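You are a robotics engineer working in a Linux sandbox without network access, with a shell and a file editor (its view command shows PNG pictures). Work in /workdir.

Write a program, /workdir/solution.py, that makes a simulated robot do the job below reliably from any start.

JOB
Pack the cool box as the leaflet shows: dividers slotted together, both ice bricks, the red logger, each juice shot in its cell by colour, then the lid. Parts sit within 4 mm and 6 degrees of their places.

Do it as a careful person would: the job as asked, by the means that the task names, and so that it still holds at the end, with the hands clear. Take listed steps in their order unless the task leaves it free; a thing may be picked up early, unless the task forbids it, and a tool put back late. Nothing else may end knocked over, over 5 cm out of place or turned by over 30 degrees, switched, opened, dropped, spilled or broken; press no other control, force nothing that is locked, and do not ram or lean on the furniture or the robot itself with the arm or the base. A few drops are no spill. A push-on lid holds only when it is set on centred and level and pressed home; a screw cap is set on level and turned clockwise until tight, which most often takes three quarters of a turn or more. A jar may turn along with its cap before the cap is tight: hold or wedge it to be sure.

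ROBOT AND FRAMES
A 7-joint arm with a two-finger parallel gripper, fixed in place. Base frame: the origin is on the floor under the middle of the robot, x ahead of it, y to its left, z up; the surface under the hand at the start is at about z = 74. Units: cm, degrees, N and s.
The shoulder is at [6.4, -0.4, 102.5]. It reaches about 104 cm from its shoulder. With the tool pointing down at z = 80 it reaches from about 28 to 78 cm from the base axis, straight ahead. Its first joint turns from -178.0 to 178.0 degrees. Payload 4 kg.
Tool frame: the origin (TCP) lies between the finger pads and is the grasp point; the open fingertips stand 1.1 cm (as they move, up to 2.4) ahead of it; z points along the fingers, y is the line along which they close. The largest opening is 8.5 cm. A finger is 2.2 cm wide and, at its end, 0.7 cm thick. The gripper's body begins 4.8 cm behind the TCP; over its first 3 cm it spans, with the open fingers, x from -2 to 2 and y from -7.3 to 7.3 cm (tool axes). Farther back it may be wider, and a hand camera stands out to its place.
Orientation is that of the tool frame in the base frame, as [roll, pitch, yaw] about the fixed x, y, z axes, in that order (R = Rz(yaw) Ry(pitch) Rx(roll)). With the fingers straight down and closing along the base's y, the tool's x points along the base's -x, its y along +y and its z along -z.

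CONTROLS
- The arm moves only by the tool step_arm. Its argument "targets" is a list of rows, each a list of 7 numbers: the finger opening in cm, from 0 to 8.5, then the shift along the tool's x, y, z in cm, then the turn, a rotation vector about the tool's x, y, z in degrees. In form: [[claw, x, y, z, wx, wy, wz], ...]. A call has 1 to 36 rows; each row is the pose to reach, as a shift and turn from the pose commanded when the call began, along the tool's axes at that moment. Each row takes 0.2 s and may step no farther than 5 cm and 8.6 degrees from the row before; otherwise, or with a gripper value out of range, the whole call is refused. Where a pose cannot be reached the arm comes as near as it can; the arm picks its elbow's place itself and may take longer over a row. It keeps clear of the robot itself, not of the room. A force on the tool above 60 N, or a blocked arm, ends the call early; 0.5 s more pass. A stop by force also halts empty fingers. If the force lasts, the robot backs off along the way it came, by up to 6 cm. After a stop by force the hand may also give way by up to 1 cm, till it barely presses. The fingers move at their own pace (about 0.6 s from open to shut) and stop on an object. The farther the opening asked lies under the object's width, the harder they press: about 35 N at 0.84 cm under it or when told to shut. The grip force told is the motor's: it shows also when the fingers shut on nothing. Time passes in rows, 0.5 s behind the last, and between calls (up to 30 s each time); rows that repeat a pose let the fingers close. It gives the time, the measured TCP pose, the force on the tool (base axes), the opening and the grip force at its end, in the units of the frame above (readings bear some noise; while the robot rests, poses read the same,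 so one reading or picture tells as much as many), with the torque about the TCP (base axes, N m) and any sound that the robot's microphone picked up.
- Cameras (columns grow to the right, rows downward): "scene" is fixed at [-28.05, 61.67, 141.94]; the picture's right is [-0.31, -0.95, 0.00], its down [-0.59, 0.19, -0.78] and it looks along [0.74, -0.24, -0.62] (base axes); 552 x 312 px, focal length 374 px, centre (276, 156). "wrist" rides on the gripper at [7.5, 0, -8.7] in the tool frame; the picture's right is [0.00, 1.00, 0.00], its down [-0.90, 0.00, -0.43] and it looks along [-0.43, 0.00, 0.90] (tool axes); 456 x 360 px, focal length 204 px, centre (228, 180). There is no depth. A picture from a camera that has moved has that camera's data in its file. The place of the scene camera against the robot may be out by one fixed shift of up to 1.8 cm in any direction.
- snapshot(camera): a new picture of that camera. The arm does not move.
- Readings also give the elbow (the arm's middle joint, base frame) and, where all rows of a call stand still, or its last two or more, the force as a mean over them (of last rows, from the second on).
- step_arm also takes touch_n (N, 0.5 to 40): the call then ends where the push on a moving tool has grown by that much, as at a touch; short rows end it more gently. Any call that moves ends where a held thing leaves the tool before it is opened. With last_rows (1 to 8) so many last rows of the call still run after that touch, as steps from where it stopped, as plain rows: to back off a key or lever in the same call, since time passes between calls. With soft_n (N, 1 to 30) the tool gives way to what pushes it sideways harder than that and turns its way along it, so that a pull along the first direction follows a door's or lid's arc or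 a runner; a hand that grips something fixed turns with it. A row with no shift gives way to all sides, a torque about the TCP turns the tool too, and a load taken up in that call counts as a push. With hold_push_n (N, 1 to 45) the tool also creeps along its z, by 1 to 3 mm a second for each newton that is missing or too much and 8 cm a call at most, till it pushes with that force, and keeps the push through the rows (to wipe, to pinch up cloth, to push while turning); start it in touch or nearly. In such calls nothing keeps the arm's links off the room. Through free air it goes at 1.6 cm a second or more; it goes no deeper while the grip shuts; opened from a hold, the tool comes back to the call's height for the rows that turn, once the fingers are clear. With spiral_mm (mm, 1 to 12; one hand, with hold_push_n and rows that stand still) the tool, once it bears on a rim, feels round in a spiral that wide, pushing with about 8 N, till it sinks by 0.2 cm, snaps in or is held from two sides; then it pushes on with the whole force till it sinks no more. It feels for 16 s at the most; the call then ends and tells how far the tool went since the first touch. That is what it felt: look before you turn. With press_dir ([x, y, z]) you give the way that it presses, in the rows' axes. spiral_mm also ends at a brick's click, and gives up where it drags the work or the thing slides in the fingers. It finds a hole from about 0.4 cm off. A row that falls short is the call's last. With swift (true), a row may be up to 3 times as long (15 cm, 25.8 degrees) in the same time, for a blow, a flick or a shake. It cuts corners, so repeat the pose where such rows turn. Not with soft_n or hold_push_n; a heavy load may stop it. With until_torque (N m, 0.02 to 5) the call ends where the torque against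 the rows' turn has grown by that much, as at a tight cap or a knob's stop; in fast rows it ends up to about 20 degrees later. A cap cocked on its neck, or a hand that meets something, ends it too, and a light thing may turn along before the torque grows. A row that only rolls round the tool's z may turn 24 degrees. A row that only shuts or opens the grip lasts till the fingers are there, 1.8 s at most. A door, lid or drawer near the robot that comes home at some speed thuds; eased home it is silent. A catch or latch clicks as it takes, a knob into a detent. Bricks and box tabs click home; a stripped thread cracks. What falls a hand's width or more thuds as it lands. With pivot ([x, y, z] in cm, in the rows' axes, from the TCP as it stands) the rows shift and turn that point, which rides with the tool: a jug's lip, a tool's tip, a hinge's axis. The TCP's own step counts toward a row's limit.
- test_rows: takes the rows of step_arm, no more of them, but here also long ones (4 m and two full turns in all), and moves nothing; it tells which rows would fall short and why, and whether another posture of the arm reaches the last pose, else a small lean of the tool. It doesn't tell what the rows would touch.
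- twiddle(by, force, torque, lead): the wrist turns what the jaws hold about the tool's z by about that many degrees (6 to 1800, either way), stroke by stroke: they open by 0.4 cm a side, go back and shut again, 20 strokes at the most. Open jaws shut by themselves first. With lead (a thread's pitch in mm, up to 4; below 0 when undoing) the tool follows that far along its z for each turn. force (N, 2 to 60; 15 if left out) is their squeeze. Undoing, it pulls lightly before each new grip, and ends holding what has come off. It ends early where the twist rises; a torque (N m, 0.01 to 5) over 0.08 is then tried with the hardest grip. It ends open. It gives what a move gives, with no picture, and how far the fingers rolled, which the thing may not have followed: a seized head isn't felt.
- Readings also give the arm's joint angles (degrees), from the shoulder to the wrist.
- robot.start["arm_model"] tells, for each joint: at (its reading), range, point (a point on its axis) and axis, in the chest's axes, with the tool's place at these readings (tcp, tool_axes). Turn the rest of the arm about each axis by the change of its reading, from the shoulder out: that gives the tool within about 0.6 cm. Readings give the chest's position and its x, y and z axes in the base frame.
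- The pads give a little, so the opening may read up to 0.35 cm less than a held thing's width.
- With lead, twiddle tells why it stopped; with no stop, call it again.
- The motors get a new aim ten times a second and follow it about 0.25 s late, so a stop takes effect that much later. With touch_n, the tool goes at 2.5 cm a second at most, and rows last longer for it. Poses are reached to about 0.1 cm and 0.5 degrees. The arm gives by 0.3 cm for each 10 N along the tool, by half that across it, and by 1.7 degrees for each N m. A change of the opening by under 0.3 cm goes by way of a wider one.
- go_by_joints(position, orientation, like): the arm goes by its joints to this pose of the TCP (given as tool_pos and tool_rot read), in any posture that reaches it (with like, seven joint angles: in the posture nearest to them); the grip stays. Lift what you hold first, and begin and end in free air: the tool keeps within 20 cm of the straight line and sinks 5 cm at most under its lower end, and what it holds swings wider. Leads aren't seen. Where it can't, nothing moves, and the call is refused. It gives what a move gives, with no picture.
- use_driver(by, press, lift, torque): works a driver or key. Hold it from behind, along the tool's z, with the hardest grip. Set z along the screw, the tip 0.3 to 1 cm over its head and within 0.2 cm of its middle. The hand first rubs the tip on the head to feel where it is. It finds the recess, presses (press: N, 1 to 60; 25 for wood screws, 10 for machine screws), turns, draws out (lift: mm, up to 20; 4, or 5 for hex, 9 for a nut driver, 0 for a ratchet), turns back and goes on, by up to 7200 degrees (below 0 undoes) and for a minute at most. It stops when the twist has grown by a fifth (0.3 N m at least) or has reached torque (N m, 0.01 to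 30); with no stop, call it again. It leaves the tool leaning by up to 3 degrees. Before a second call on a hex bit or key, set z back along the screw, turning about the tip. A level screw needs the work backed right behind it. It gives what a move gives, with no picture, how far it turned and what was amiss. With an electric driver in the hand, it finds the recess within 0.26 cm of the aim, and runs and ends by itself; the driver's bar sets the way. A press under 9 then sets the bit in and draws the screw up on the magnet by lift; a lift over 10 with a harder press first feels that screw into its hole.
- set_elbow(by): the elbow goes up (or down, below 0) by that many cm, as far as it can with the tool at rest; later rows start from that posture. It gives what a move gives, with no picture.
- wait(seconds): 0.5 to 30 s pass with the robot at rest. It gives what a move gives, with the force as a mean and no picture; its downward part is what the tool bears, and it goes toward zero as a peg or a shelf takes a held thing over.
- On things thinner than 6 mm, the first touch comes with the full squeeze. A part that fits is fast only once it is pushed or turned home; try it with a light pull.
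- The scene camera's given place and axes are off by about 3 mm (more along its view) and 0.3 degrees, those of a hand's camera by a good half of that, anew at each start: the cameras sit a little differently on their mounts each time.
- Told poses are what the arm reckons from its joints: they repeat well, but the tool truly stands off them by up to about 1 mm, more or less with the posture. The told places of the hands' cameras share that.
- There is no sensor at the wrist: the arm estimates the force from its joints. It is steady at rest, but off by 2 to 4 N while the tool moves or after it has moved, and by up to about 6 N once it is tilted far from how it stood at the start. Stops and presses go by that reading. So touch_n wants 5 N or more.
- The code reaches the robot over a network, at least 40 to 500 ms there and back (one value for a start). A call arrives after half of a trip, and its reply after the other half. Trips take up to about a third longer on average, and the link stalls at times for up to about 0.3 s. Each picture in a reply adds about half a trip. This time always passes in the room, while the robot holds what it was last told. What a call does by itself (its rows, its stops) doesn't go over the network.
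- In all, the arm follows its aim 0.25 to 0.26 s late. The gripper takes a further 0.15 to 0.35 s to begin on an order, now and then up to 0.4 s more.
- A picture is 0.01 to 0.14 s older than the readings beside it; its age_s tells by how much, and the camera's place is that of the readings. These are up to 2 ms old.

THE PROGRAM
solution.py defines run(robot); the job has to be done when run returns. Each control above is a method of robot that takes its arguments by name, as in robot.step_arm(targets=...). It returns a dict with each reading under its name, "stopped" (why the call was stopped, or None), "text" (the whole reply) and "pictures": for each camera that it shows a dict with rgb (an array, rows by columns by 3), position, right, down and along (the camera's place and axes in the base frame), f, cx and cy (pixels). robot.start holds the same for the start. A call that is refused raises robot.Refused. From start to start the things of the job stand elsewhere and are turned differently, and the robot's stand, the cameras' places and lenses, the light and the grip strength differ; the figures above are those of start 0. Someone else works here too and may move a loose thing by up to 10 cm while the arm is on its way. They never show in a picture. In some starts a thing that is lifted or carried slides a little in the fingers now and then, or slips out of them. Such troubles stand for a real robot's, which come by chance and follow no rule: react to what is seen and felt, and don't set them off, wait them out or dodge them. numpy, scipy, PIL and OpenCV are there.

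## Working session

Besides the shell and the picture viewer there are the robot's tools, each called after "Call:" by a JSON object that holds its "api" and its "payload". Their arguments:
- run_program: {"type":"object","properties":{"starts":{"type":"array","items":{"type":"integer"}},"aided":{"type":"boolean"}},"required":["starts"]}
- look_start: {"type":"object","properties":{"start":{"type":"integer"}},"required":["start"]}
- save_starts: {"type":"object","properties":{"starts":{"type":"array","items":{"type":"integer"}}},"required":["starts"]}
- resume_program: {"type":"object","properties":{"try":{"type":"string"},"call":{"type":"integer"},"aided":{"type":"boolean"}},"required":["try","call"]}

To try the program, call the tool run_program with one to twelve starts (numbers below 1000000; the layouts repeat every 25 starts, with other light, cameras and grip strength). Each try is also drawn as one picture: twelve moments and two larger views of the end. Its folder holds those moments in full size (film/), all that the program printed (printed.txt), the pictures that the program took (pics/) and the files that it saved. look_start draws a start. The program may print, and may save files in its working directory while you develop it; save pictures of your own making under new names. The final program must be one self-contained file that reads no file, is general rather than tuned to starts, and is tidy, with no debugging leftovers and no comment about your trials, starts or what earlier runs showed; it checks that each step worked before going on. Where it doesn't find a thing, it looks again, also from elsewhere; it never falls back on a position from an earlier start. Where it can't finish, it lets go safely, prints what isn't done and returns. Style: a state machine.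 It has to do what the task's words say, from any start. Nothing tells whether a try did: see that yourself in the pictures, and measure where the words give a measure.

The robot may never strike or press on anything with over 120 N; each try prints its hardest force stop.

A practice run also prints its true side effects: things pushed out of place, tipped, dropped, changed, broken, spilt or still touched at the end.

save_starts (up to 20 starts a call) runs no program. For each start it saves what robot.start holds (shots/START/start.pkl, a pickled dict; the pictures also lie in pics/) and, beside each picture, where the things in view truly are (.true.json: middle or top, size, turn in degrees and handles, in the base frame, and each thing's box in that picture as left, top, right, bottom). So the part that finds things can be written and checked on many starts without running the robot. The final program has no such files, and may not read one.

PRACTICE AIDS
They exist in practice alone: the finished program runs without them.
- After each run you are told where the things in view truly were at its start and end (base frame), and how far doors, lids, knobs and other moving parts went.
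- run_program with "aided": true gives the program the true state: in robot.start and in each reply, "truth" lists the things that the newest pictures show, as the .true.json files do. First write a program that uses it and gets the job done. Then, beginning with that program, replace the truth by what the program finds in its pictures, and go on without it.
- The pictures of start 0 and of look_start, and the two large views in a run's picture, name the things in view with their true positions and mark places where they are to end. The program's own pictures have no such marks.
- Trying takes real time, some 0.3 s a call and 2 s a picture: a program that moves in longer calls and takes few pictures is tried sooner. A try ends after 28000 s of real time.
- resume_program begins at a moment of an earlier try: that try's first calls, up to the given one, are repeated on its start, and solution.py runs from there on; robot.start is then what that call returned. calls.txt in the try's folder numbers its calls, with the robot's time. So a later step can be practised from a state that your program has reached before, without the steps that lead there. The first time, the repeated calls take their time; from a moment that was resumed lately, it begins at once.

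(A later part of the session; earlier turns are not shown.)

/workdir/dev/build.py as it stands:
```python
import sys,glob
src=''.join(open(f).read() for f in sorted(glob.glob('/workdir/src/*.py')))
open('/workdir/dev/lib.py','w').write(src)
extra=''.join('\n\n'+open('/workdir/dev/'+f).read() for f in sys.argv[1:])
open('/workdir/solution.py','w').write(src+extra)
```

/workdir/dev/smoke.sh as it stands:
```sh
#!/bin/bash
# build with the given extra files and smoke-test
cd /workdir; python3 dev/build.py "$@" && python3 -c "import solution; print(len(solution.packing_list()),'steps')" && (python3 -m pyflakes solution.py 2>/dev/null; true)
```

```bash
cd /workdir && cat src/f_plan.py
```

```text
# ------------------------------------------------------------------ the packing list

@dataclass(frozen=True, eq=False)
class Step:
    """One part of the job: how the thing is held, and the way into its place. Places are in the box's frame."""
    kind: Kind
    place: np.ndarray
    width: float       # of the thing between the fingers
    opening: float     # with which the fingers come down on it
    loose: float       # and with which they let go
    grasps: list       # (cost, pose of the tool in the thing's frame)
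    route: tuple       # (x, y, z) of the thing from its place, from over the rim down
    gate: float        # the height of the narrowest passage, about which the thing may lean
    nudges: tuple      # (x, y, yaw) by which it is tried again where it catches
    play: tuple        # how far it may shift and turn in the fingers
    seated: float = 1.0  # from this height over its place it settles by itself
    limits: tuple = (0.35, 0.45)  # how far beside, and how far over, its place it may be seen


def grasps(width, depth, yaws, tilts, offsets=((0.0, 0.0),), best_tilt=0.0):
    return [(0.04 * abs(tilt - best_tilt) + 0.1 * math.hypot(x, y),
             shift(x, y, -depth) @ tool_down([0, 0, 0], yaw, tilt) @ shift(z=-tip_ahead(width)))
            for x, y in offsets for yaw in yaws for tilt in tilts]


def on_floor(kind, x, y, yaw=0.0):
    return upright(x, y, FLOOR + kind.height - RIM, yaw)


def around(x, y, yaw):
    """Small offsets to all sides, the least first."""
    ring = [offset for sign in (1, -1) for offset in ((sign * x, 0, 0), (0, sign * y, 0), (0, 0, sign * yaw)) if any(offset)]
    return ((0, 0, 0), (0, 0, 0), *ring, *(tuple(2 * value for value in offset) for offset in ring))


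def packing_list():
    over = RIM - FLOOR + 2.0
    steps = [Step(LONG_CARD, on_floor(LONG_CARD, MIDDLE, 0.0), 0.3, 2.0, 1.2,
                  grasps(0.3, 2.2, (0, 180), range(0, 26, 5), best_tilt=10),
                  ((-0.6, 0, over), (-0.6, 0, 8.6), (0.15, 0, 7.4), (0.1, 0, 4.8), (0.1, 0, 0)), 4.0, around(0, 0.12, 0.7),
                  (0.2, 0.04, 0.7, 0.3, 0.0, 0.3))]
    for x in (MIDDLE, MIDDLE + PITCH, MIDDLE - PITCH):
        steps.append(Step(SHORT_CARD, on_floor(SHORT_CARD, x, 0.0, 90.0), 0.3, 2.0, 1.2,
                          grasps(0.3, 1.8, (0, 180), range(0, 16, 5), ((2.2, 0), (-2.2, 0))),
                          ((0, 0, over), (0, 0, 7.0), (0, 0, 0)), 5.9, around(0.2, 0.2, 0), (0.3, 0.03, 0.0, 0.2, 0.0, 0.2), 2.3))
    for side in (1, -1):
        inward = -0.3 * side
        steps.append(Step(BRICK, on_floor(BRICK, MIDDLE, 5.88 * side), 1.7, 3.4, 3.6,
                          grasps(1.7, 1.2, (90, -90), range(-5, 21, 5), ((0, -0.35 * side),)),
                          ((0, inward, over), (0, inward, 8.0), (0, inward / 2, 6.5), (0, 0, 2.8), (0, 0, 0)), 5.0,
                          around(0.25, 0.15, 1.0), (0.1, 0.04, 0.5, 0.4, 2.0, 3.0), limits=(0.3, 0.45)))
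    steps.append(Step(LOGGER, on_floor(LOGGER, -9.1, 0.0, 90.0), 3.4, 4.8, 4.2,
                      grasps(3.4, 1.5, (90, -90), range(-10, 21, 5), ((0, -0.6),)),
                      ((0.5, 0, over), (0.5, 0, 8.0), (0, 0, 6.7), (0, 0, 0)), 5.9, around(0.15, 0.2, 0),
                      (0.1, 0.04, 0.5, 0.4, 1.0, 0.4)))
    rows = {2.25: (PURPLE, ORANGE, ORANGE, PURPLE), -2.25: (ORANGE, GREEN, GREEN, ORANGE)}
    for y, colours in rows.items():
        for x, colour in zip((-6.6, -PITCH / 2, PITCH / 2, 6.6), colours):
            across = [(cost + 0.5, pose) for cost, pose in grasps(2.72, 1.7, (0, 180), range(0, 26, 5), best_tilt=10)]
            along = grasps(2.72, 1.7, (90, -90), range(0, 26, 5), best_tilt=10) if abs(x) < PITCH else []
            steps.append(Step(SHOTS[colour], on_floor(SHOTS[colour], MIDDLE + x, y), 2.72, 4.4, 3.4, across + along,
                              ((-0.03 * x, 0, over), (-0.03 * x, 0, 9.0), (0, 0, 7.0), (0, 0, 0)), 6.2, around(0.15, 0.15, 0),
                              (0.04, 0.03, 0.5, 0.3, 0.5, 0.0), limits=(0.37, 0.8)))
    steps.append(Step(LID, shift(z=3.55), 2.4, 4.4, 3.8,
                      grasps(2.4, 1.5, (0, 180), range(0, 46, 5), ((0, 0), (1.5, 0), (-1.5, 0), (3, 0), (-3, 0)), best_tilt=10),
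                      ((0, 13.0, 3.5), (0, 0, 3.5), (0, 0, 1.6), (0, 0, 0)), 0.0, around(0.2, 0.2, 1.0),
                      (0.3, 0.1, 0.3, 1.0, 3.0, 0.5), 0.27, (0.35, 0.27)))
    return steps


def strain(arm, pose):
    """How badly a pose of the tool suits the arm."""
    twist, bend, roll = np.abs(arm.posture(pose)[4:])
    roll = max(roll, abs(arm.roll(pose)))
    return (max(0.0, arm.stretch(pose) - REACH + 0.3) + np.interp(roll, (0, 130, 160, 180), (0.0, 0.3, 5.0, 40.0))
            + max(0.0, 25.0 - bend) + 0.05 * max(0.0, twist - 90.0))


def crowding(pose, opening, things, room):
    """By how much the hand comes nearer to the things than it should."""
    points = apply(pose, hand_points(opening))
    near = [thing for thing in things if np.linalg.norm(thing.place - pose[:3, 3]) < 30.0]
    return max(0.0, room - min((thing.distance(points).min() for thing in near), default=room))


def choose_grasp(arm, step, thing, opening, box, others):
    """The cost, the turn of the thing's frame and the grasp that suit the arm best at both ends and leave the hand room."""
    place = box.pose @ step.place
    options = []
    for cost, grasp in step.grasps:
        cost += strain(arm, place @ grasp) + 0.3 * strain(arm, place @ shift(z=step.route[0][2]) @ grasp)
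        cost += 20.0 * crowding(place @ grasp, step.loose, [box], 0.3)
        for yaw in range(0, 360, 15 if thing.kind.round else 180):
            pick = thing.pose @ turn(z=yaw) @ grasp
            options.append((cost + strain(arm, pick) + 0.3 * strain(arm, shift(z=8.0) @ pick), yaw, grasp))
    best = (math.inf,)
    for cost, yaw, grasp in sorted(options, key=lambda option: option[0]):
        if cost >= best[0]:
            break
        cost += 10.0 * crowding(thing.pose @ turn(z=yaw) @ grasp, opening, [box, *others], 0.6)
        best = min(best, (cost, yaw, grasp), key=lambda option: option[0])
    return best


# ------------------------------------------------------------------ righting what has fallen over

WIDE = 4.4    # the opening with which the fingers go round the edge of a divider that lies on the rim
LEVER = 6.0   # and with which they tip a propped divider level


def handiest(arm, frame, options, opening, others):
    """Of some grasps in a frame, the tool's pose that suits the arm best and leaves the hand room."""
    costs = [cost + strain(arm, frame @ grasp) + 10.0 * crowding(frame @ grasp, opening, others, 0.6) for cost, grasp in options]
    return frame @ options[np.argmin(costs)][1]


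def choose_lever(arm, thing, others):
    """The tool's pose with one fingertip holding a propped divider level on the rib, and the shove that brings it onto the rack."""
    slope = thing.pose[:3, 2] * np.sign(thing.pose[2, 2])
    x, y, _ = thing.middle + slope * thing.kind.height / 2
    fingertip = upright(x, y, TABLE + RIBS + thing.kind.size[1], heading(slope)) @ shift(x=-1.1)
    frame = fingertip @ turn(y=-11.0) @ shift(x=-LEVER / 2)
    shove = fingertip[:3, 0] * (RIBS / slope[2] - 0.4) + 0.2 * UP
    return handiest(arm, frame, grasps(LEVER, 0.0, (90, -90), (0,)), LEVER, others), shove


def choose_hold(arm, thing, others, attempt):
    """The width that the fingers take of a fallen thing, and the tool's pose on it."""
    kind = thing.kind
    frame = thing.pose @ inverse(kind.laid)
    if kind.card:
        # The fingers are held more level than the card, so that the lower one gets down beside its edge.
        slant = -math.asin(frame[2, 1]) * (0.5, 0.75, 0.25)[attempt // 3 % 3]
        width = kind.height * math.cos(slant) + kind.size[1] * abs(math.sin(slant))
        frame = frame @ turn(x=math.degrees(slant))
        along = (attempt % 3 - 1) * (kind.size[0] / 2 - 1.8)
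        options = grasps(width, 0.55 + kind.height / 2 * abs(math.sin(slant)), (0, 180), (0,), ((along, 0.0),))
    else:
        # They come slanting from its top, so that they can turn it upright.
        width = kind.size[0]
        options = [(cost + 0.5 * (side < 0), grasp) for side in (1, -1) for cost, grasp
                   in grasps(width, 0.7, (90 * side,), range(0, -46 * side, -15 * side), ((0.0, -0.5),), -45 * side)]
    return width, handiest(arm, frame, options, width + 1.1, others)


def tipped(thing):
    """A thing on the box's rim as the fingers will get it: one that lies is tipped up over the rim's inner edge."""
    return Thing(thing.kind, thing.pose @ turn_about([0.0, 0.15, -thing.kind.height / 2 - 0.8], [20.0 * thing.lies, 0.0, 0.0]))


def choose_rest(arm, step, grasp, box, others):
    """Where on the box's rim to put a fallen thing: a divider flat with its top outward, anything else upright."""
    def cost(rest):
        return (3.0 * strain(arm, rest @ grasp) + 10.0 * crowding(rest @ grasp, 6.0, [box, *others], 0.6)
                + choose_grasp(arm, step, tipped(Thing(kind, rest)), WIDE, box, others)[0])

    kind = step.kind
    if kind.round:
        rests = [upright(x * (INNER[0] + 0.35), y * (INNER[1] + 0.35), kind.height, yaw)
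                 for x in (-1, 1) for y in (-1, 1) for yaw in range(0, 360, 45)]
    else:
        ways = [shift(z=0.15) @ kind.laid] if kind.card else [upright(0.0, 0.0, kind.height, yaw) for yaw in (0.0, 180.0)]
        rests = [turn(z=90.0 * side) @ shift(y=WALLS[1 - side % 2]) @ way for side in range(4) for way in ways]
    return min((box.pose @ rest for rest in rests), key=cost)
```

```bash
cd /workdir && sed -n 1,290p src/g_job.py
```

```text
# ------------------------------------------------------------------ the state machine

CLEAR = TABLE + 18.5        # the empty hand travels with its TCP this high
HOVER = TABLE + 14.9        # and waits this high over what it is to take
CARRIED = TABLE + 14.6      # a carried thing travels with its lowest corner this high
LIKELY, SURE = 0.25, 0.33   # the least score of a search that is worth a closer look, and that is believed
TRIES = 12                  # so many setbacks are borne in one step


class State(enum.Enum):
    SURVEY = enum.auto()
    CHOOSE = enum.auto()
    LOCATE = enum.auto()
    AIM = enum.auto()
    PICK = enum.auto()
    CARRY = enum.auto()
    ALIGN = enum.auto()
    INSERT = enum.auto()
    LEVEL = enum.auto()
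    RELEASE = enum.auto()
    CHECK = enum.auto()
    RESEAT = enum.auto()
    INSPECT = enum.auto()
    FLATTEN = enum.auto()
    TAKE_UP = enum.auto()
    SET_UP = enum.auto()
    SIDLE = enum.auto()
    PUT_BACK = enum.auto()
    FINISH = enum.auto()
    END = enum.auto()


def raised(pose, height):
    return shift(z=max(0.0, height - pose[2, 3])) @ pose


def facing_pocket(views, box):
    """The box's frame, turned so that the logger's dark pocket lies at -x."""
    def brightness(pose, x, z):
        points = apply(pose, [[(x, y, z - RIM) for y in np.linspace(-1.2, 1.2, 5)]])
        return sum(np.log(sample(view.rgb.mean(axis=2), view.project(points)) + 5).mean() for view in views)

    poses = box.pose, box.pose @ turn(z=180.0)
    return Thing(BOX, max(poses, key=lambda pose: brightness(pose, -7.8, 7.5) - brightness(pose, -8.8, 6.6)), box.score)


class Packer:
    """Each state is the method of its name; it returns the state that comes next."""

    def __init__(self, robot):
        self.robot, self.arm, self.lens = robot, Arm(robot), Lens()
        self.steps = packing_list()
        self.box = None
        self.things = []        # what stands outside the box
        self.thing = None       # the one in work, as it stood
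        self.views = []         # the latest views of it
        self.planned = None     # the tool's pose in that thing's frame, as chosen
        self.grasp = None       # and as measured
        self.width = 0.0        # of the thing between the fingers
        self.tries = 0          # setbacks in this step
        self.catches = 0        # how often the held thing caught on its way in

    def run(self):
        state = State.SURVEY
        while state is not State.END:
            state = self.enter(state)

    def enter(self, state):
        try:
            return getattr(self, state.name.lower())()
        except self.robot.Refused as refusal:
            print("A call was refused:", refusal)
            if state is State.FINISH:
                return State.END
            self.tries += 1
            return State.FINISH if self.tries > TRIES + 1 else State.PUT_BACK if self.holds() else State.SURVEY

    def again(self, state):
        """Counts a setback. Returns the given state while tries are left, and the way out after that."""
        self.tries += 1
        if self.tries <= TRIES:
            return state
        return State.PUT_BACK if self.holds() else State.FINISH

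    def seek(self):
        """The state in which to look for a thing that the fingers missed or lost."""
        if (np.abs(apply(inverse(self.box.pose) @ self.arm.pose, pads(0.0))[:2]) < INNER).all():
            return self.again(State.CHECK)
        return self.again(State.INSPECT if self.tries % 2 or self.on_rim else State.LOCATE)

    @property
    def step(self):
        return self.steps[0]

    @property
    def kinds(self):
        return dict.fromkeys(step.kind for step in self.steps)

    @property
    def due(self):
        """The steps that may come now: the juice shots go in any order."""
        return list(itertools.takewhile(lambda step: step.kind.round, self.steps)) or [self.step]

    @property
    def on_rim(self):
        return self.thing.middle[2] > TABLE + RIM - 1.5

    def known(self, kind):
        return [thing for thing in self.things if thing.kind is kind]

    # ---- moving and looking

    def travel(self, pose, opening):
        """Takes the empty hand up, across and down to a pose."""
        arm = self.arm
        if arm.aim[2, 3] < CLEAR - 0.5:
            arm.move(raised(arm.aim, CLEAR))
        over = arm.lean(raised(pose, CLEAR))
        if arm.cramped():
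            arm.unwind(raised(over, CLEAR + 10.0))
        return arm.follow(arm.way(arm.aim, over) + arm.way(over, pose), opening)

    def hover(self, thing, opening):
        self.travel(self.arm.lean(raised(thing.pose @ shift(z=5.0) @ self.planned, HOVER)), opening)

    def snap(self):
        picture = self.robot.snapshot(camera="wrist")["pictures"]["wrist"]
        return View(self.lens, picture, self.arm.pose, self.arm.width)

    def look_from(self, x, y, height=28.5, roll=0.0, tilt=20.0):
        place = np.array([x, y, TABLE + height])
        pose = tool_down(place, heading(place - self.arm.shoulder) + roll, tilt) @ shift(*-CAMERA_AT)
        self.travel(self.arm.lean(pose, place), OPEN)
        return self.snap()

    def ahead(self, bearing, distance):
        return apply(upright(*self.arm.shoulder, bearing), [distance, 0.0, 0.0])

    def scan(self, views, middle, spread):
        """Adds views from high up, by their bearings, till they cover this fan. Each new try looks from other places."""
        now = heading(self.arm.aim[:3, 3] - self.arm.shoulder)
        bearings = [bearing for bearing in range(-96 + 12 * (self.tries % 2), 97, 24)
                    if abs(bearing - middle) <= spread and bearing not in views]
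        for bearing in sorted(bearings, reverse=now > middle):
            x, y, _ = self.ahead(bearing, (47.0, 56.0, 51.0)[self.tries % 3])
            views[bearing] = self.look_from(x, y, 50.0, tilt=CAMERA_TILT)

    def follow_box(self, views):
        """Measures the box anew, also if it was moved. Returns whether it was seen."""
        box = fit_box(views, self.box)
        if box.score < 0.85:
            yaw = yaw_of(box.pose)
            found = search(views, BOX, self.box.place, 14.0, 0.25, (yaw - 60.0, yaw + 60.0))
            box = max([box] + [fit_box(views, other) for other in found], key=lambda box: box.score)
        if box.score > 0.6:
            self.box = box
        return box.score > 0.6

    def forget(self, kind, centre, span):
        self.things = [thing for thing in self.things if thing.kind is not kind or np.abs(thing.place - centre)[:2].max() > span]

    def note(self, views, kind, centre, span, cell, least):
        """Replaces what was known of the things of a kind within a square."""
        self.forget(kind, centre, span - 3.0)
        avoid = [self.box] + (self.known(LONG_CARD) if kind is SHORT_CARD else [])
        wanted = sum(step.kind.name == kind.name for step in self.steps)
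        found = [thing for thing in search(views, kind, centre, span, cell, most=wanted, avoid=avoid)
                 if thing.score > least * (1.5 if kind is LID else 1.0)]
        self.things = [thing for thing in self.things if thing.kind is not kind or not any(map(thing.overlaps, found))] + found
        return found

    def find_packed(self, diagonal):
        """The thing of this step as it is seen in the box from the two ends of a diagonal, or None."""
        step = self.step
        spots = apply(self.box.pose, [step.place[:3, 3] / 2 + [4.5 * side, 4.5 * side * diagonal, 0.0] for side in (1, -1)])
        views = [self.look_from(x, y, 35.0 if step.kind is LID else 31.0) for x, y, _ in spots]
        if step.kind is not LID:
            self.follow_box(views)
        place = self.box.pose @ step.place
        yaw, span = yaw_of(place), 3.0 if step.kind is LID else 1.0
        seat = place[2, 3] - step.kind.height - step.kind.foot[0] - TABLE
        found = [thing for rise in (0.0, 0.8, 1.6, 3.0, 4.5, 6.0)
                 for thing in search(views, step.kind, place[:3, 3], span, 0.12, (yaw - 9.0, yaw + 9.0), seat + rise)]
        best = max(found, key=lambda thing: thing.score, default=None)
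        if not best or best.score < SURE:
            return None
        if step.kind.round:
            best.pose = upright(*best.place, yaw)
        return fit(views, best, [0.3, 0.3, 0.5, 0, 0, 0.0 if step.kind.round else 3.0], reaches=(2.5, 1.5, 1.5))

    # ---- carrying

    def holds(self):
        arm = self.arm
        return arm.opening < arm.width and arm.squeeze > 1.0 and abs(arm.width - self.width) < (0.2 if self.width < 1.0 else 0.45)

    @property
    def held(self):
        """The pose of the thing in the fingers."""
        return self.arm.pose @ inverse(self.grasp)

    @property
    def route(self):
        """The step's route; the lid's begins beside the box, on the robot's side."""
        side = math.copysign(1.0, apply(inverse(self.box.pose), self.arm.shoulder)[1]) if self.step.kind is LID else 1.0
        return np.array(self.step.route) * [1.0, side, 1.0]

    def tool_for(self, pose, pivot_height=0.0):
        """The tool's pose that brings the held thing to a pose, leaning it if the arm needs that."""
        return self.arm.lean(pose @ self.grasp, apply(pose, [0.0, 0.0, pivot_height - self.step.kind.height]))

    def over_all(self, tool):
        """The tool's pose, lifted till the hand and the held thing clear everything."""
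        points = np.concatenate([hand_points(OPEN), apply(inverse(self.grasp), self.step.kind.corners)])
        for _ in range(3):
            tool = self.arm.lean(tool)
            tool = shift(z=max(0.0, CARRIED - apply(tool, points)[:, 2].min())) @ tool
        return tool

    def bring(self, tool):
        """Lifts the held thing straight up, and takes it across and down to where the tool has this pose."""
        arm = self.arm
        start = arm.aim @ inverse(self.grasp)
        rise = max(0.0, CARRIED + self.step.kind.height - start[2, 3])
        lift = [self.tool_for(shift(z=z) @ start) for z in (0.4, 1.2, *np.arange(2.5, 30.0, 2.5)) if z < rise]
        lift.append(self.tool_for(shift(z=rise) @ start))
        across = [self.over_all(pose) for pose in arm.line(lift[-1], self.over_all(tool), 3.0)]
        return arm.follow(lift + across + arm.way(across[-1], tool))

    def set_on(self, pose, force):
        """Lowers the held thing slowly onto what is under it at about this pose."""
        heights = np.arange(self.held[2, 3] - pose[2, 3], -1.5, -0.33)
        self.arm.follow([self.tool_for(shift(z=z) @ pose) for z in heights], touch_n=force)

    def on_route(self, offset):
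        """The tool's pose that holds the thing at this offset from its place."""
        x, y, yaw = self.step.nudges[self.catches]
        pose = self.box.pose @ shift(x, y) @ shift(*offset) @ self.step.place @ turn(z=yaw)
        return self.tool_for(pose, max(0.0, self.step.gate - offset[2]))

    def height_left(self):
        return self.held[2, 3] - (self.box.pose @ self.step.place)[2, 3]

    def measure_grasp(self, view):
        """Finds how the thing lies in the fingers."""
        kind = self.step.kind
        thing = Thing(kind, self.held)
        frame = thing.pose @ upright(*apply(self.grasp, pads(view.opening)), swing_and_yaw(self.grasp)[1])
        spreads, contours = np.array(self.step.play), kind.contours + kind.held
        near = fit([view], thing, spreads, frame, contours=contours)
        far = fit([view], thing, 2 * spreads, frame, (16.0, 10.0, 6.0, 4.0, 2.5, 1.5, 1.5), contours)
        best = far if far.score > near.score + 0.15 else near
        if best.score > 0.4:
            self.grasp = inverse(best.pose) @ view.tool

    def sees_box(self, view):
        """Measures the box past the held thing."""
        view.hide(apply(self.held, self.step.kind.corners), 4)
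        return self.follow_box([view])

    def let_go(self):
        arm = self.arm
        thing = Thing(self.step.kind, arm.aim @ inverse(self.grasp))
        arm.grip(self.step.loose + self.width - self.step.width)
        arm.move(shift(*3.5 * (UP if thing.lies else thing.pose[:3, 2])) @ arm.aim, step=1.2)

    # ---- the states

    def survey(self):
        """Finds the box and all that is still to be packed."""
        views = {}
        bearing = heading((self.box.place if self.box else self.arm.aim[:3, 3]) - self.arm.shoulder)
        for spread in (36.0, 60.0, 96.0):
            self.scan(views, bearing, spread)
            if not self.box:
                self.lens.balance(views.values())
                calibrate(self.lens, list(views.values()))
            boxes = search(list(views.values()), BOX, self.ahead(bearing, 20.0), 75.0, 0.4)
            if boxes and boxes[0].score > 0.45:
                break
        else:
            return self.again(State.SURVEY)
        box = boxes[0]
        self.scan(views, heading(box.place - self.arm.shoulder), 58.0 if self.tries < 2 else 76.0)
        views = list(views.values())
        close = [self.look_from(*box.place[:2], 32.0, roll) for roll in ((0.0,) if self.box else (75.0, 0.0, -75.0))]
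        box = fit_box(close, box)
        if not self.box:
```

```bash
cd /workdir && sed -n 291,540p src/g_job.py
```

```text
            calibrate(self.lens, views + close, box)
            self.box = facing_pocket(close, fit_box(close, box))
        else:
            self.box = Thing(BOX, box.pose @ turn(z=180.0 * (gap(box.pose, self.box.pose)[1] > 90.0)), box.score)
        self.things = []
        for kind in [*self.kinds, *([self.step.kind.lying] if self.tries and self.step.kind.gaps else [])]:
            self.note(views, kind, self.box.place, 55.0, 0.25, LIKELY)
        return State.CHOOSE

    def choose(self):
        """Takes up the next step of the leaflet, with the thing that was seen best; what has fallen over comes last."""
        if not self.steps:
            return State.FINISH
        self.steps[:len(self.due)] = sorted(self.due, key=lambda step: not self.known(step.kind))
        things = self.known(self.step.kind) or self.known(self.step.kind.lying)
        if not things:
            return self.again(State.SURVEY)
        self.thing = max(things, key=lambda thing: thing.score)
        return State.LOCATE if self.thing.kind is self.step.kind else State.INSPECT

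    def locate(self):
        """Looks at the thing from straight above, following it if it was moved."""
        for _ in range(3):
            expected = self.thing.place
            self.views = [self.look_from(*expected[:2])]
            found = self.note(self.views, self.step.kind, expected, 14.0, 0.16, SURE)
            if not found:
                break
            self.thing = min(found, key=lambda thing: np.linalg.norm(thing.place - expected))
            if np.linalg.norm(self.thing.place - expected) < 2.5:
                return State.AIM
        return self.again(State.INSPECT)

    def aim(self):
        """Brings the hand over the thing and measures it from there."""
        self.forget(self.step.kind, self.thing.place, 1.5)
        _, yaw, self.planned = choose_grasp(self.arm, self.step, self.thing, self.step.opening, self.box, self.things)
        thing = Thing(self.step.kind, self.thing.pose @ turn(z=yaw))
        self.hover(thing, OPEN)
        view = self.snap()
        spreads = [0.5, 0.5, thing.kind.foot[1], 0, 0, 0.0 if thing.kind.round else 4.0]
        self.thing = fit([*self.views, view], thing, spreads, reaches=(7.0, 4.0, 2.5, 1.5, 1.5))
        if fit([view], self.thing, [0.05, 0.05, 0, 0, 0, 0.3], reaches=(1.5,)).score < 0.25:
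            return self.seek()
        self.arm.grip(self.step.opening)
        return State.PICK

    def pick(self):
        """Goes down round the thing, feeling for anything in the way, and grips it."""
        arm, opening, start = self.arm, self.arm.opening, self.arm.aim
        self.width = self.step.width
        tips = [0.0, 0.0, tip_ahead(self.width)]
        target = self.thing.pose @ self.planned
        target = arm.lean(target, apply(target, tips))
        near = shift(*self.thing.pose[:3, 2] * (1.0 - apply(self.planned, tips)[2])) @ target
        if arm.follow(arm.way(arm.aim, near, 1.0), touch_n=12.0):
            trim = 0.7 * (apply(near, tips) - apply(arm.pose, tips))
            arm.follow(arm.way(arm.aim, shift(*trim) @ target, 0.45), touch_n=9.0)
        if gap(arm.pose, target)[0] < 0.6:
            arm.grip(0.0)
        if not self.holds():
            arm.grip(opening)
            arm.move(start, step=1.5)
            return self.seek()
        miss = inverse(self.thing.pose @ self.planned) @ arm.pose
        x, _, z = apply(miss, tips) - tips
        self.grasp = self.planned @ shift(x, 0.0, z) @ turn_about(tips, [0.0, rotation_vector(miss)[1], 0.0])
        self.catches = 0
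        return State.CARRY

    def carry(self):
        """Takes the thing to the beginning of its route."""
        arrived = self.bring(self.on_route(self.route[0]))
        if not self.holds():
            return self.seek()
        return State.ALIGN if arrived else self.again(State.CARRY)

    def align(self):
        """Measures the thing in the fingers and the box under it in one picture."""
        view, before = self.snap(), self.box
        self.measure_grasp(view)
        if not self.sees_box(view):
            self.arm.move(shift(z=15.0) @ self.arm.aim)
            return self.again(State.CARRY) if self.sees_box(self.snap()) else State.PUT_BACK
        moved, turned = gap(before.pose, self.box.pose)
        if self.step.kind is LID and moved < 0.8 and turned < 3.0:
            self.box = before   # the little that shows beside the lid only tells that the box has stayed
        return self.again(State.CARRY) if moved > 1.5 else State.INSERT

    def insert(self):
        """Lowers the thing gently along its route; where it catches, it goes back up for another try."""
        arm, step, route = self.arm, self.step, self.route
        bottom = apply(inverse(self.grasp), [0.0, 0.0, -step.kind.height])
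        arm.move(self.on_route(route[0]))
        for start, end in zip(route, route[1:]):
            trim = np.clip(apply(arm.aim, bottom) - apply(arm.pose, bottom), -0.2, 0.2) * [0.7, 0.7, 0.0]
            offsets = np.linspace(start, end, math.ceil(np.linalg.norm(end - start) / 0.33) + 1)[1:]
            if not arm.follow([shift(*trim) @ self.on_route(offset) for offset in offsets], touch_n=7.5):
                break
        left = self.height_left()
        if self.holds() and left < step.seated:
            return State.RELEASE
        if self.holds():
            arm.follow([self.on_route(offset) for offset in route[::-1] if offset[2] > min(left + 0.3, route[0, 2] - 0.1)])
        if not self.holds():
            return self.seek()
        if self.catches + 1 == len(step.nudges):
            return State.PUT_BACK
        self.catches += 1
        return State.LEVEL if step.kind.card else State.ALIGN

    def level(self):
        """Presses a divider's edge on the rim, which sets it square: the camera sees it edge on and can't tell its slant."""
        arm, step = self.arm, self.step
        wall = apply(step.place, [0.0, 1.0, 0.0]) - step.place[:3, 3]
        rests = [self.box.pose @ upright(*(side * wall * WALLS)[:2], step.kind.height, yaw_of(step.place)) for side in (1, -1)]
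        rest = min(rests, key=lambda pose: strain(arm, pose @ self.grasp))
        arm.move(shift(z=3.0) @ arm.aim)
        arm.move(self.tool_for(shift(z=4.0) @ rest))
        self.set_on(rest, 12.0)
        tool = arm.press(10.0)
        held = tool @ inverse(self.grasp)
        held = held @ turn_about(apply(self.grasp, pads(step.width)), [0.0, math.degrees(math.asin(held[2, 0])), 0.0])
        sunk = apply(held, [0.0, 0.0, -step.kind.height])[2] - self.box.place[2]
        if abs(sunk) < 2.0:
            self.grasp = inverse(held @ shift(z=-sunk)) @ tool
        return State.CARRY

    def release(self):
        if self.step.kind is LID:
            self.arm.press(20.0)
        self.let_go()
        return State.CHECK

    def check(self):
        """Looks whether the thing sits in its place."""
        thing = self.find_packed(1.0) or self.find_packed(-1.0)
        if not thing:
            return self.again(State.SURVEY)
        self.thing = thing
        miss = inverse(self.box.pose @ self.step.place) @ thing.pose
        beside, over = np.array(self.step.limits) * (1.0 if self.tries < 2 else 1.25)
        if math.hypot(*miss[:2, 3]) > beside or miss[2, 3] > over or abs(yaw_of(miss)) > 5.0:
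            return self.again(State.RESEAT)
        self.steps.pop(0)
        self.tries = 0
        return State.CHOOSE

    def reseat(self):
        """Brings the hand over a thing that sits badly in the box, to take it out and set it in anew."""
        self.hover(self.thing, self.step.loose)
        return State.PICK

    def inspect(self):
        """Looks all round a thing that isn't as it should be, to tell how it stands or lies."""
        kind, centre, on_rim = self.step.kind, self.thing.middle, self.on_rim
        spots = apply(upright(*centre, heading(centre - self.arm.shoulder)), [(-9, 0, 0), (0, 9, 0), (4, 0, 0), (0, -9, 0)])
        self.views = [self.look_from(x, y, max(28.5, self.thing.place[2] - TABLE + 20.0)) for x, y, _ in spots]
        for other in self.kinds:
            self.note(self.views, other, centre, 14.0, 0.2, SURE)
        thing = find_askew(self.views, kind, centre, np.array([-1.2, 0.0, 1.2]) + RIM * on_rim, [] if on_rim else [self.box])
        if not on_rim and (not thing or thing.lies):
            self.forget(kind, centre, 9.0)
            if thing and any(self.known(step.kind) for step in self.due):
                return self.again(State.CHOOSE)
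        self.forget(kind.lying, centre, 9.0)
        if not thing:
            return self.again(State.CHOOSE)
        self.thing = thing
        if not thing.lies:
            return State.AIM
        if kind.card and on_rim:
            return State.SIDLE
        return State.FLATTEN if kind.card and thing.propped else State.TAKE_UP

    def flatten(self):
        """Tips a divider that is propped on the rack level with one finger, and shoves it onto the rack with the other."""
        arm = self.arm
        target, shove = choose_lever(arm, self.thing, [self.box, *self.things])
        self.travel(arm.lean(raised(target, HOVER)), LEVER)
        arm.move(target, step=0.45, touch_n=7.0)
        if gap(arm.pose, target)[0] < 0.4:
            arm.move(shift(*shove) @ target, step=0.3, touch_n=7.0)
        return self.again(State.INSPECT)

    def take_up(self):
        """Takes hold of a fallen thing. A divider is held by its edges, and so only just firmly enough."""
        arm = self.arm
        self.follow_box([self.look_from(*self.box.place[:2], 32.0)])
        self.width, target = choose_hold(arm, self.thing, [self.box, *self.things], self.tries)
        self.travel(arm.lean(raised(target, HOVER)), self.width + 1.1)
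        arm.move(target, step=0.45, touch_n=7.0)
        if gap(arm.pose, target)[0] < 1.5:
            for opening in (self.width - 0.15, self.width - 0.46) if self.step.kind.card else (0.0,):
                if arm.follow([arm.aim] * 3, opening) and arm.squeeze > 2.0:
                    break
        if not self.holds():
            arm.grip(self.width + 1.1)
            return self.again(State.INSPECT)
        self.grasp = inverse(self.thing.pose) @ arm.pose
        return State.SET_UP

    def set_up(self):
        """Puts the fallen thing on the box's rim, where the fingers can take it by its top."""
        rest = choose_rest(self.arm, self.step, self.grasp, self.box, self.things)
        arrived = self.bring(self.tool_for(shift(z=3.0) @ rest))
        if not self.holds():
            return self.again(State.INSPECT)
        if not arrived:
            return State.PUT_BACK
        self.set_on(rest, 6.0)
        self.let_go()
        self.thing = Thing(self.step.kind, rest)
        self.arm.move(raised(self.arm.aim, rest[2, 3] + 12.0))
        return State.INSPECT

    def sidle(self):
        """Brings the hand from the side to the top edge of a divider that lies on the rim."""
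        thing = tipped(self.thing)
        _, yaw, self.planned = choose_grasp(self.arm, self.step, thing, WIDE, self.box, self.things)
        self.thing = Thing(thing.kind, thing.pose @ turn(z=yaw))
        self.hover(self.thing, WIDE)
        return State.PICK

    def put_back(self):
        """Sets the held thing down where it stood."""
        self.bring(self.over_all(self.tool_for(self.thing.pose)))
        self.set_on(self.thing.pose, 7.5)
        self.let_go()
        self.tries += 3
        return self.again(State.SURVEY)

    def finish(self):
        """Tells how the job stands and takes the hand clear."""
        if self.steps:
            print("Not done:", ", ".join(step.kind.name for step in self.steps))
        else:
            print("The cool box is packed and shut.")
        self.arm.move(raised(self.arm.aim, TABLE + 32.0))
        return State.END


def run(robot):
    Packer(robot).run()
```

```bash
cd /workdir && cat > dev/res1.py <<'E'
RESUME=('030_start221',152); STOP=3
E
dev/smoke.sh log.py res1.py; ls runs | tail -5; grep -n "call 15[0-9]" runs/030_start221/log.txt
```

```text
16 steps
041_start407
041_start408
041_start409
041_start410
041_start411
207:CHOOSE 3 short divider call 152 t 285.1
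208:INSPECT 3 short divider call 152 t 285.1
```

Call:
{"api": "resume_program", "payload": {"try": "030_start221", "call": 152, "aided": true}}

```text
start 221: the program ran to its end; ended at 746 s after 187 calls; force stops 0; side effects: none; picture: runs/042_start221/film.png
truly, at the start (base frame, cm): white cool box middle [58.4, 4.2, 79.7], turned -10.0 degrees; white foam lid middle [67.8, 31.3, 76.1], turned -82.0 degrees; long card divider middle [46.6, 27.8, 77.9], turned -91.0 degrees; short card divider middle [43.1, 33.6, 77.9], turned -91.0 degrees; short card divider middle [42.9, 22.2, 77.9], turned -91.0 degrees; short card divider middle [39.5, 33.7, 77.9], turned -91.0 degrees; red temperature logger middle [40.2, 23.0, 78.9], turned 75.0 degrees; blue ice brick middle [59.8, -20.2, 78.8], turned -90.0 degrees; blue ice brick middle [65.8, -20.2, 78.8], turned -90.0 degrees; orange juice shot middle [52.4, -17.4, 78.6], turned -90.0 degrees; green juice shot middle [40.0, -0.3, 78.2], turned -160.0 degrees; green juice shot middle [52.4, -23.0, 78.6], turned -16.0 degrees; orange juice shot middle [40.3, -33.7, 78.2], turned -17.0 degrees; purple juice shot middle [45.2, -17.4, 78.6], turned 58.0 degrees; orange juice shot middle [46.1, -25.1, 78.6], turned -40.0 degrees; orange juice shot middle [53.0, -10.5, 78.6], turned -102.0 degrees
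truly, at the end (base frame, cm): white cool box middle [58.8, 4.0, 79.7], turned -10.0 degrees; white foam lid middle [67.8, 31.3, 76.1], turned -82.0 degrees; long card divider middle [60.1, 3.7, 78.7], turned 170.0 degrees; short card divider middle [60.1, 3.7, 78.7], turned -100.0 degrees; short card divider middle [64.5, 3.0, 78.7], turned -100.0 degrees; short card divider middle [60.1, 11.9, 85.5], turned 171.0 degrees; red temperature logger middle [40.4, 23.1, 78.9], turned 74.0 degrees; blue ice brick middle [59.8, -20.2, 78.8], turned -90.0 degrees; blue ice brick middle [65.8, -20.2, 78.8], turned -90.0 degrees; orange juice shot middle [52.4, -17.4, 78.6], turned -90.0 degrees; green juice shot middle [40.0, -0.3, 78.2], turned -160.0 degrees; green juice shot middle [52.4, -23.0, 78.6], turned -16.0 degrees; orange juice shot middle [40.3, -33.7, 78.2], turned -17.0 degrees; purple juice shot middle [45.2, -17.4, 78.6], turned 58.0 degrees; orange juice shot middle [46.1, -25.1, 78.6], turned -40.0 degrees; orange juice shot middle [53.0, -10.5, 78.6], turned -102.0 degrees
Not done: short divider, ice brick, ice brick, logger, purple juice shot, orange juice shot, orange juice shot, purple juice shot, orange juice shot, green juice shot, green juice shot, orange juice shot, lid
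notes 3:INSPECT>FLATTEN@163 3:FLATTEN>INSPECT@167 3:INSPECT>TAKE_UP@179 3:SET_UP>INSPECT@190 3:INSPECT>SIDLE@198 3:PICK>CHECK@202 3:CHECK>SURVEY@211 3:CHOOSE>SURVEY@225 3:CHOOSE>SURVEY@239 3:CHOOSE>SURVEY@253 3:CHOOSE>SURVEY@267 3:CHOOSE>SURVEY@281 3:CHOOSE>SURVEY@295 3:CHOOSE>SURVEY@309 3:CHOOSE>SURVEY@324 | t 745.8 calls 339 fmax 7
```

```bash
cd /workdir && sed -n 1,90p runs/042_start221/log.txt | cut -c1-170 | grep -v "search \(ice\|logger\|purple\|orange\|green\|lid\|long\)"
```

```text
INSPECT 3 short divider call 152 t None
      search short div 0.18[47.15 26.37]
      search short div 0.23[46.75 26.77]
      search short div 0.18[47.15 26.37]
      search short div 0.19[47.35 26.17]
      fit short div 0.24 d[-0.13  0.38 -0.01][-0.   -0.    0.83] err[-0.06  1.93  0.89] yaw0.8 tilt0.0/122
      fit short div 0.35 d[-0.14  0.8  -1.58][-7.12 -4.25 -0.91] err[ 0.06  2.03 -0.4 ] yaw-0.7 tilt8.3/122
      fit short div 0.26 d[ 0.27  0.79 -1.21][-0.   -0.    0.77] err[-0.06  1.93  0.89] yaw0.7 tilt0.0/122
      fit short div 0.28 d[ 0.21  1.   -1.97][-3.4  -3.08  0.42] err[0.05 1.94 0.25] yaw0.4 tilt4.6/122
      fit short div 0.16 d[0.42 0.09 1.21][ 0.   -0.    3.52] err[-0.06  1.03  4.51] yaw3.4 tilt0.0/122
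      fit short div 0.19 d[0.02 0.03 1.35][ 1.22 -5.78  2.31] err[0.3  1.13 4.64] yaw2.2 tilt5.9/122
      search short div 0.55[47.75 26.77]
      search short div 0.54[48.15 26.77]
      search short div 0.56[48.35 26.57]
      fit short div 0.95 d[-0.11 -2.96 -0.96][32.28 -0.69  0.2 ] err[-0.02  0.16 -0.01] yaw-0.1 tilt57.7/122
      fit short div 0.95 d[ 0.04  0.36 -0.  ][-32.23  -0.73  -0.21] err[0.02 0.16 0.02] yaw-0.0 tilt57.8/122
      fit short div 0.95 d[-0.12 -1.76 -0.55][32.26 -0.7   0.22] err[-0.02  0.16 -0.01] yaw-0.1 tilt57.7/122
      fit short div 0.95 d[ 0.06  1.55 -0.4 ][-32.26  -0.7   -0.22] err[0.02 0.16 0.01] yaw-0.1 tilt57.7/122
      fit short div 0.95 d[ 0.07 -0.55 -0.35][32.24 -0.7   0.23] err[-0.02  0.16 -0.01] yaw-0.0 tilt57.8/122
      fit short div 0.95 d[-0.14  2.75 -0.61][-32.24  -0.73  -0.2 ] err[0.02 0.16 0.01] yaw-0.0 tilt57.8/122
    inspect -> FLATTEN [48.23 26.68 75.65] 0.95 angle 122 err[0.02 0.16 0.02] yaw-0.0 tilt57.8/122
FLATTEN 3 short divider call 163 t 297.5
INSPECT 3 short divider call 167 t 318.6
      search short div 0.19[45.03 26.48]
      search short div 0.19[47.43 26.68]
      search short div 0.19[45.03 26.48]
      search short div 0.23[45.03 27.48]
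      fit short div 0.26 d[ 0.1  -0.8  -1.91][ 0.   -0.    3.89] err[ 0.07 -2.53 -1.51] yaw-0.2 tilt0.0/90
      fit short div 0.25 d[-0.26 -0.15  0.67][-8.53 -4.82  1.38] err[ 0.16 -2.47  0.74] yaw-2.4 tilt9.8/90
      fit short div 0.17 d[ 0.17  0.88 -0.97][-0.   -0.   -4.48] err[-0.19  1.54  0.63] yaw-4.6 tilt0.0/90
      fit short div 0.96 d[ 0.28  2.38 -4.57][-87.77  -0.22  -0.26] err[ 0.04 -0.01 -0.04] yaw-0.1 tilt87.8/90
      fit short div 0.15 d[-0.87  0.1  -0.3 ][ 0.   -0.   -2.08] err[-0.19  0.84  2.5 ] yaw-6.2 tilt0.0/90
      fit short div 0.15 d[-1.01  0.14 -0.45][-10.61  -3.56  -3.27] err[ 0.03 -0.14  2.43] yaw-7.0 tilt11.2/90
      search short div 0.54[45.63 26.68]
      search short div 0.77[45.63 26.88]
      search short div 0.83[45.83 26.68]
      fit short div 0.95 d[ 0.2  -2.02 -0.12][ 1.45  2.59 -0.37] err[ 0.04 -0.   -0.04] yaw-0.1 tilt88.5/90
      fit short div 0.95 d[ 0.08 -1.86  0.11][-1.45  2.59  0.37] err[-0.04 -0.    0.04] yaw-0.1 tilt88.5/90
      fit short div 0.96 d[-0.17 -0.82 -0.12][ 1.41 -0.66 -0.28] err[ 0.05 -0.01 -0.04] yaw-0.1 tilt88.6/90
      fit short div 0.95 d[ 0.1  -0.67  0.11][-1.48 -0.7   0.3 ] err[-0.04 -0.01  0.04] yaw-0.1 tilt88.5/90
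      fit short div 0.96 d[0.03 0.38 0.09][ 1.4  -0.65 -0.31] err[ 0.05 -0.01 -0.04] yaw-0.1 tilt88.6/90
      fit short div 0.95 d[-0.1   0.53 -0.09][-1.36 -0.69  0.21] err[-0.05 -0.01  0.04] yaw-0.1 tilt88.6/90
    inspect -> TAKE_UP [45.75 26.74 76.31] 0.96 angle 88 err[ 0.04 -0.01 -0.04] yaw-0.1 tilt87.8/90
TAKE_UP 3 short divider call 179 t 332.8
      fit cool box 1.00 d[ 0.07 -0.02  0.  ][0.   0.   0.08] err[-0.03 -0.02 -0.  ] yaw0.1 tilt0.0/0
    take 6.2 6.29 6.8 [-3.8 -1.7  4.5] tool tilt 2
SET_UP 3 short divider call 185 t 354.5
    call 187 stopped in row 14: the force on the tool changed by as much  [ 0.3 -0.3 -0.9] 6.19 
    joints [ 22.9  40.6  23.6  62.4 -14.7  79.7 -11.8] tool tilt 1
INSPECT 3 short divider call 190 t 368.1
      search short div 0.08[59.11 14.87]
      search short div 0.22[59.71 10.47]
      search short div 0.22[59.11 10.27]
      search short div 0.21[63.71  5.27]
      fit short div 0.25 d[-0.13  0.4  -0.41][0.  0.  0.8] err[0.03 1.88 2.19] yaw-0.4 tilt0.0/90
      fit short div 0.22 d[-0.07  0.38 -0.36][-8.17  0.98  1.3 ] err[0.   1.08 2.45] yaw-0.0 tilt8.2/90
      fit short div 0.12 d[0.12 0.23 1.24][-0.    0.   -5.27] err[-1.68  0.92  5.04] yaw88.6 tilt0.0/90
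      fit short div 0.21 d[-0.08  0.25  0.93][-8.92 -4.22 -4.79] err[-1.24 -0.27  4.91] yaw89.4 tilt9.9/90
      fit short div 0.15 d[-0.28 -0.06 -0.52][0.   0.   1.41] err[-6.03 -4.94  4.48] yaw87.2 tilt0.0/90
      fit short div 0.27 d[-0.23 -0.03 -0.16][-4.96  5.7   1.26] err[-6.71 -5.56  3.75] yaw86.8 tilt7.6/90
      search short div 0.82[60.11 11.87]
      search short div 0.50[59.91 11.87]
      search short div 0.35[59.91 12.27]
      fit short div 0.93 d[-0.06  0.28  0.02][ 0.65 -0.84 -0.66] err[-0.02  0.06  0.05] yaw-0.3 tilt89.4/90
      fit short div 0.93 d[-0.04  0.35 -0.02][-0.65 -0.84  0.66] err[ 0.02  0.06 -0.05] yaw-0.3 tilt89.4/90
      fit short div 0.94 d[-0.25  1.48 -0.01][ 0.65 -0.82 -0.65] err[-0.02  0.06  0.05] yaw-0.3 tilt89.4/90
      fit short div 0.94 d[0.16 1.55 0.01][-0.65 -0.83  0.65] err[ 0.02  0.06 -0.05] yaw-0.3 tilt89.4/90
      fit short div 0.94 d[-0.12  2.68  0.4 ][ 0.66  2.44 -0.66] err[-0.02  0.06  0.05] yaw-0.3 tilt89.3/90
      fit short div 0.94 d[ 0.39  2.75 -0.4 ][-0.64  2.43  0.67] err[ 0.02  0.06 -0.05] yaw-0.3 tilt89.3/90
    inspect -> SIDLE [60.11 11.84 85.44] 0.94 angle 89 err[-0.02  0.06  0.05] yaw-0.3 tilt89.4/90
SIDLE 3 short divider call 198 t 376.7
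    joints [-31.9  55.7  -6.7  90.8 -59.5  78.5  55.5] tool tilt 69
```

View /workdir/runs/042_start221/film.png

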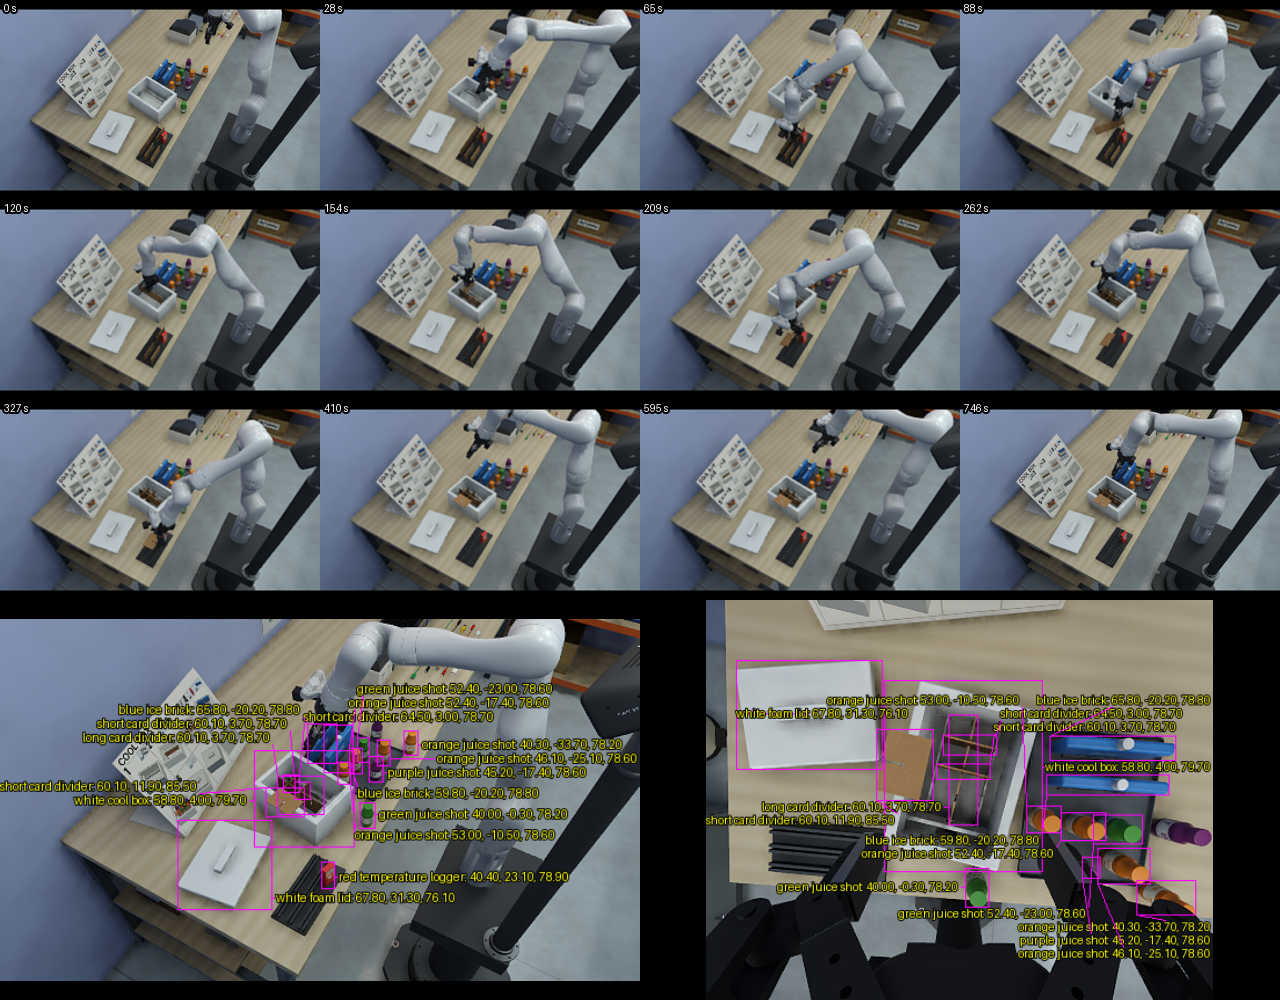

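```bash
cd /workdir && grep -n -A14 "^SIDLE" runs/042_start221/log.txt | cut -c1-200; sed -n 196,204p runs/042_start221/calls.txt | cut -c1-400; grep -l "^SIDLE" runs/*/log.txt | while read f; do echo $f; grep -A6 "^SIDLE" $f | cut -c1-150 | head -8; done
```

```text
89:SIDLE 3 short divider call 198 t 376.7
90-    joints [-31.9  55.7  -6.7  90.8 -59.5  78.5  55.5] tool tilt 69
91-PICK 3 short divider call 199 t 388.0
92-    call 200 stopped in row 4: the force on the tool changed by as much a [1.5 0.  0.1] 4.45 
93-CHECK 3 short divider call 202 t 391.6
94-      fit cool box 0.85 d[ 0.03 -0.01  0.  ][0.   0.   0.01] err[-0.   -0.02 -0.  ] yaw0.1 tilt0.0/0
95-      search cool box 0.63[58.77  3.99]
96-      fit cool box 0.85 d[ 0.03 -0.01  0.  ][ 0.    0.   -0.67] err[-0.   -0.02  0.  ] yaw0.1 tilt0.0/0
97-      search short div
98-      search short div
99-      search short div
100-      search short div
101-      search short div
102-      search short div
103-      fit cool box 0.86 d[-0.02  0.   -0.  ][ 0.    0.   -0.02] err[-0.02 -0.02 -0.  ] yaw0.1 tilt0.0/0
196 374.8 s snapshot
197 376.7 s step_arm
198 376.8 s snapshot
199 388.0 s step_arm
200 389.7 s step_arm
201 390.5 s step_arm
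202 391.6 s step_arm
203 392.6 s step_arm
204 395.9 s step_arm
runs/030_start205/log.txt
SIDLE 3 short divider call 140 t 272.4
    joints [ 87.8  83.2  33.5  20.8  28.1 106.4 -25.2] tool tilt 67
PICK 3 short divider call 141 t 279.9
    width 0.29 tilt 0 roll -29 lean 71.0
CARRY 3 short divider call 144 t 285.4
ALIGN 3 short divider call 145 t 291.0
      fit short div 0.75 d[ 0.31 -0.02  0.  ][-0.02 -0.    0.11] err[ 0.33 -0.04  0.07] yaw0.3 tilt0.3/1
runs/036_start221/log.txt
SIDLE 3 short divider call 214 t 384.4
    joints [-40.1  67.    0.1  62.  -54.3 100.5  47.7] tool tilt 71
PICK 3 short divider call 215 t 395.3
    width 0.27 tilt 0 roll 28 lean 70.4
CARRY 3 short divider call 218 t 400.7
ALIGN 3 short divider call 219 t 406.3
      fit short div 0.43 d[-0.03  0.18 -0.  ][-0.31 -0.   -1.48] err[-0.05  0.19  0.07] yaw-1.6 tilt0.5/1
runs/037_start221/log.txt
SIDLE 3 short divider call 236 t 434.9
    joints [-41.2  65.8  -0.4  64.1 -53.8  98.7  47.8] tool tilt 70
PICK 3 short divider call 237 t 444.4
    width 0.27 tilt 0 roll 27 lean 70.0
CARRY 3 short divider call 240 t 450.1
ALIGN 3 short divider call 241 t 455.8
      fit short div 0.43 d[ 0.01 -0.21 -0.  ][0.15 0.   0.65] err[ 0.   -0.18  0.16] yaw0.6 tilt0.2/1
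runs/042_start221/log.txt
SIDLE 3 short divider call 198 t 376.7
    joints [-31.9  55.7  -6.7  90.8 -59.5  78.5  55.5] tool tilt 69
PICK 3 short divider call 199 t 388.0
    call 200 stopped in row 4: the force on the tool changed by as much a [1.5 0.  0.1] 4.45 
CHECK 3 short divider call 202 t 391.6
      fit cool box 0.85 d[ 0.03 -0.01  0.  ][0.   0.   0.01] err[-0.   -0.02 -0.  ] yaw0.1 tilt0.0/0
      search cool box 0.63[58.77  3.99]
```

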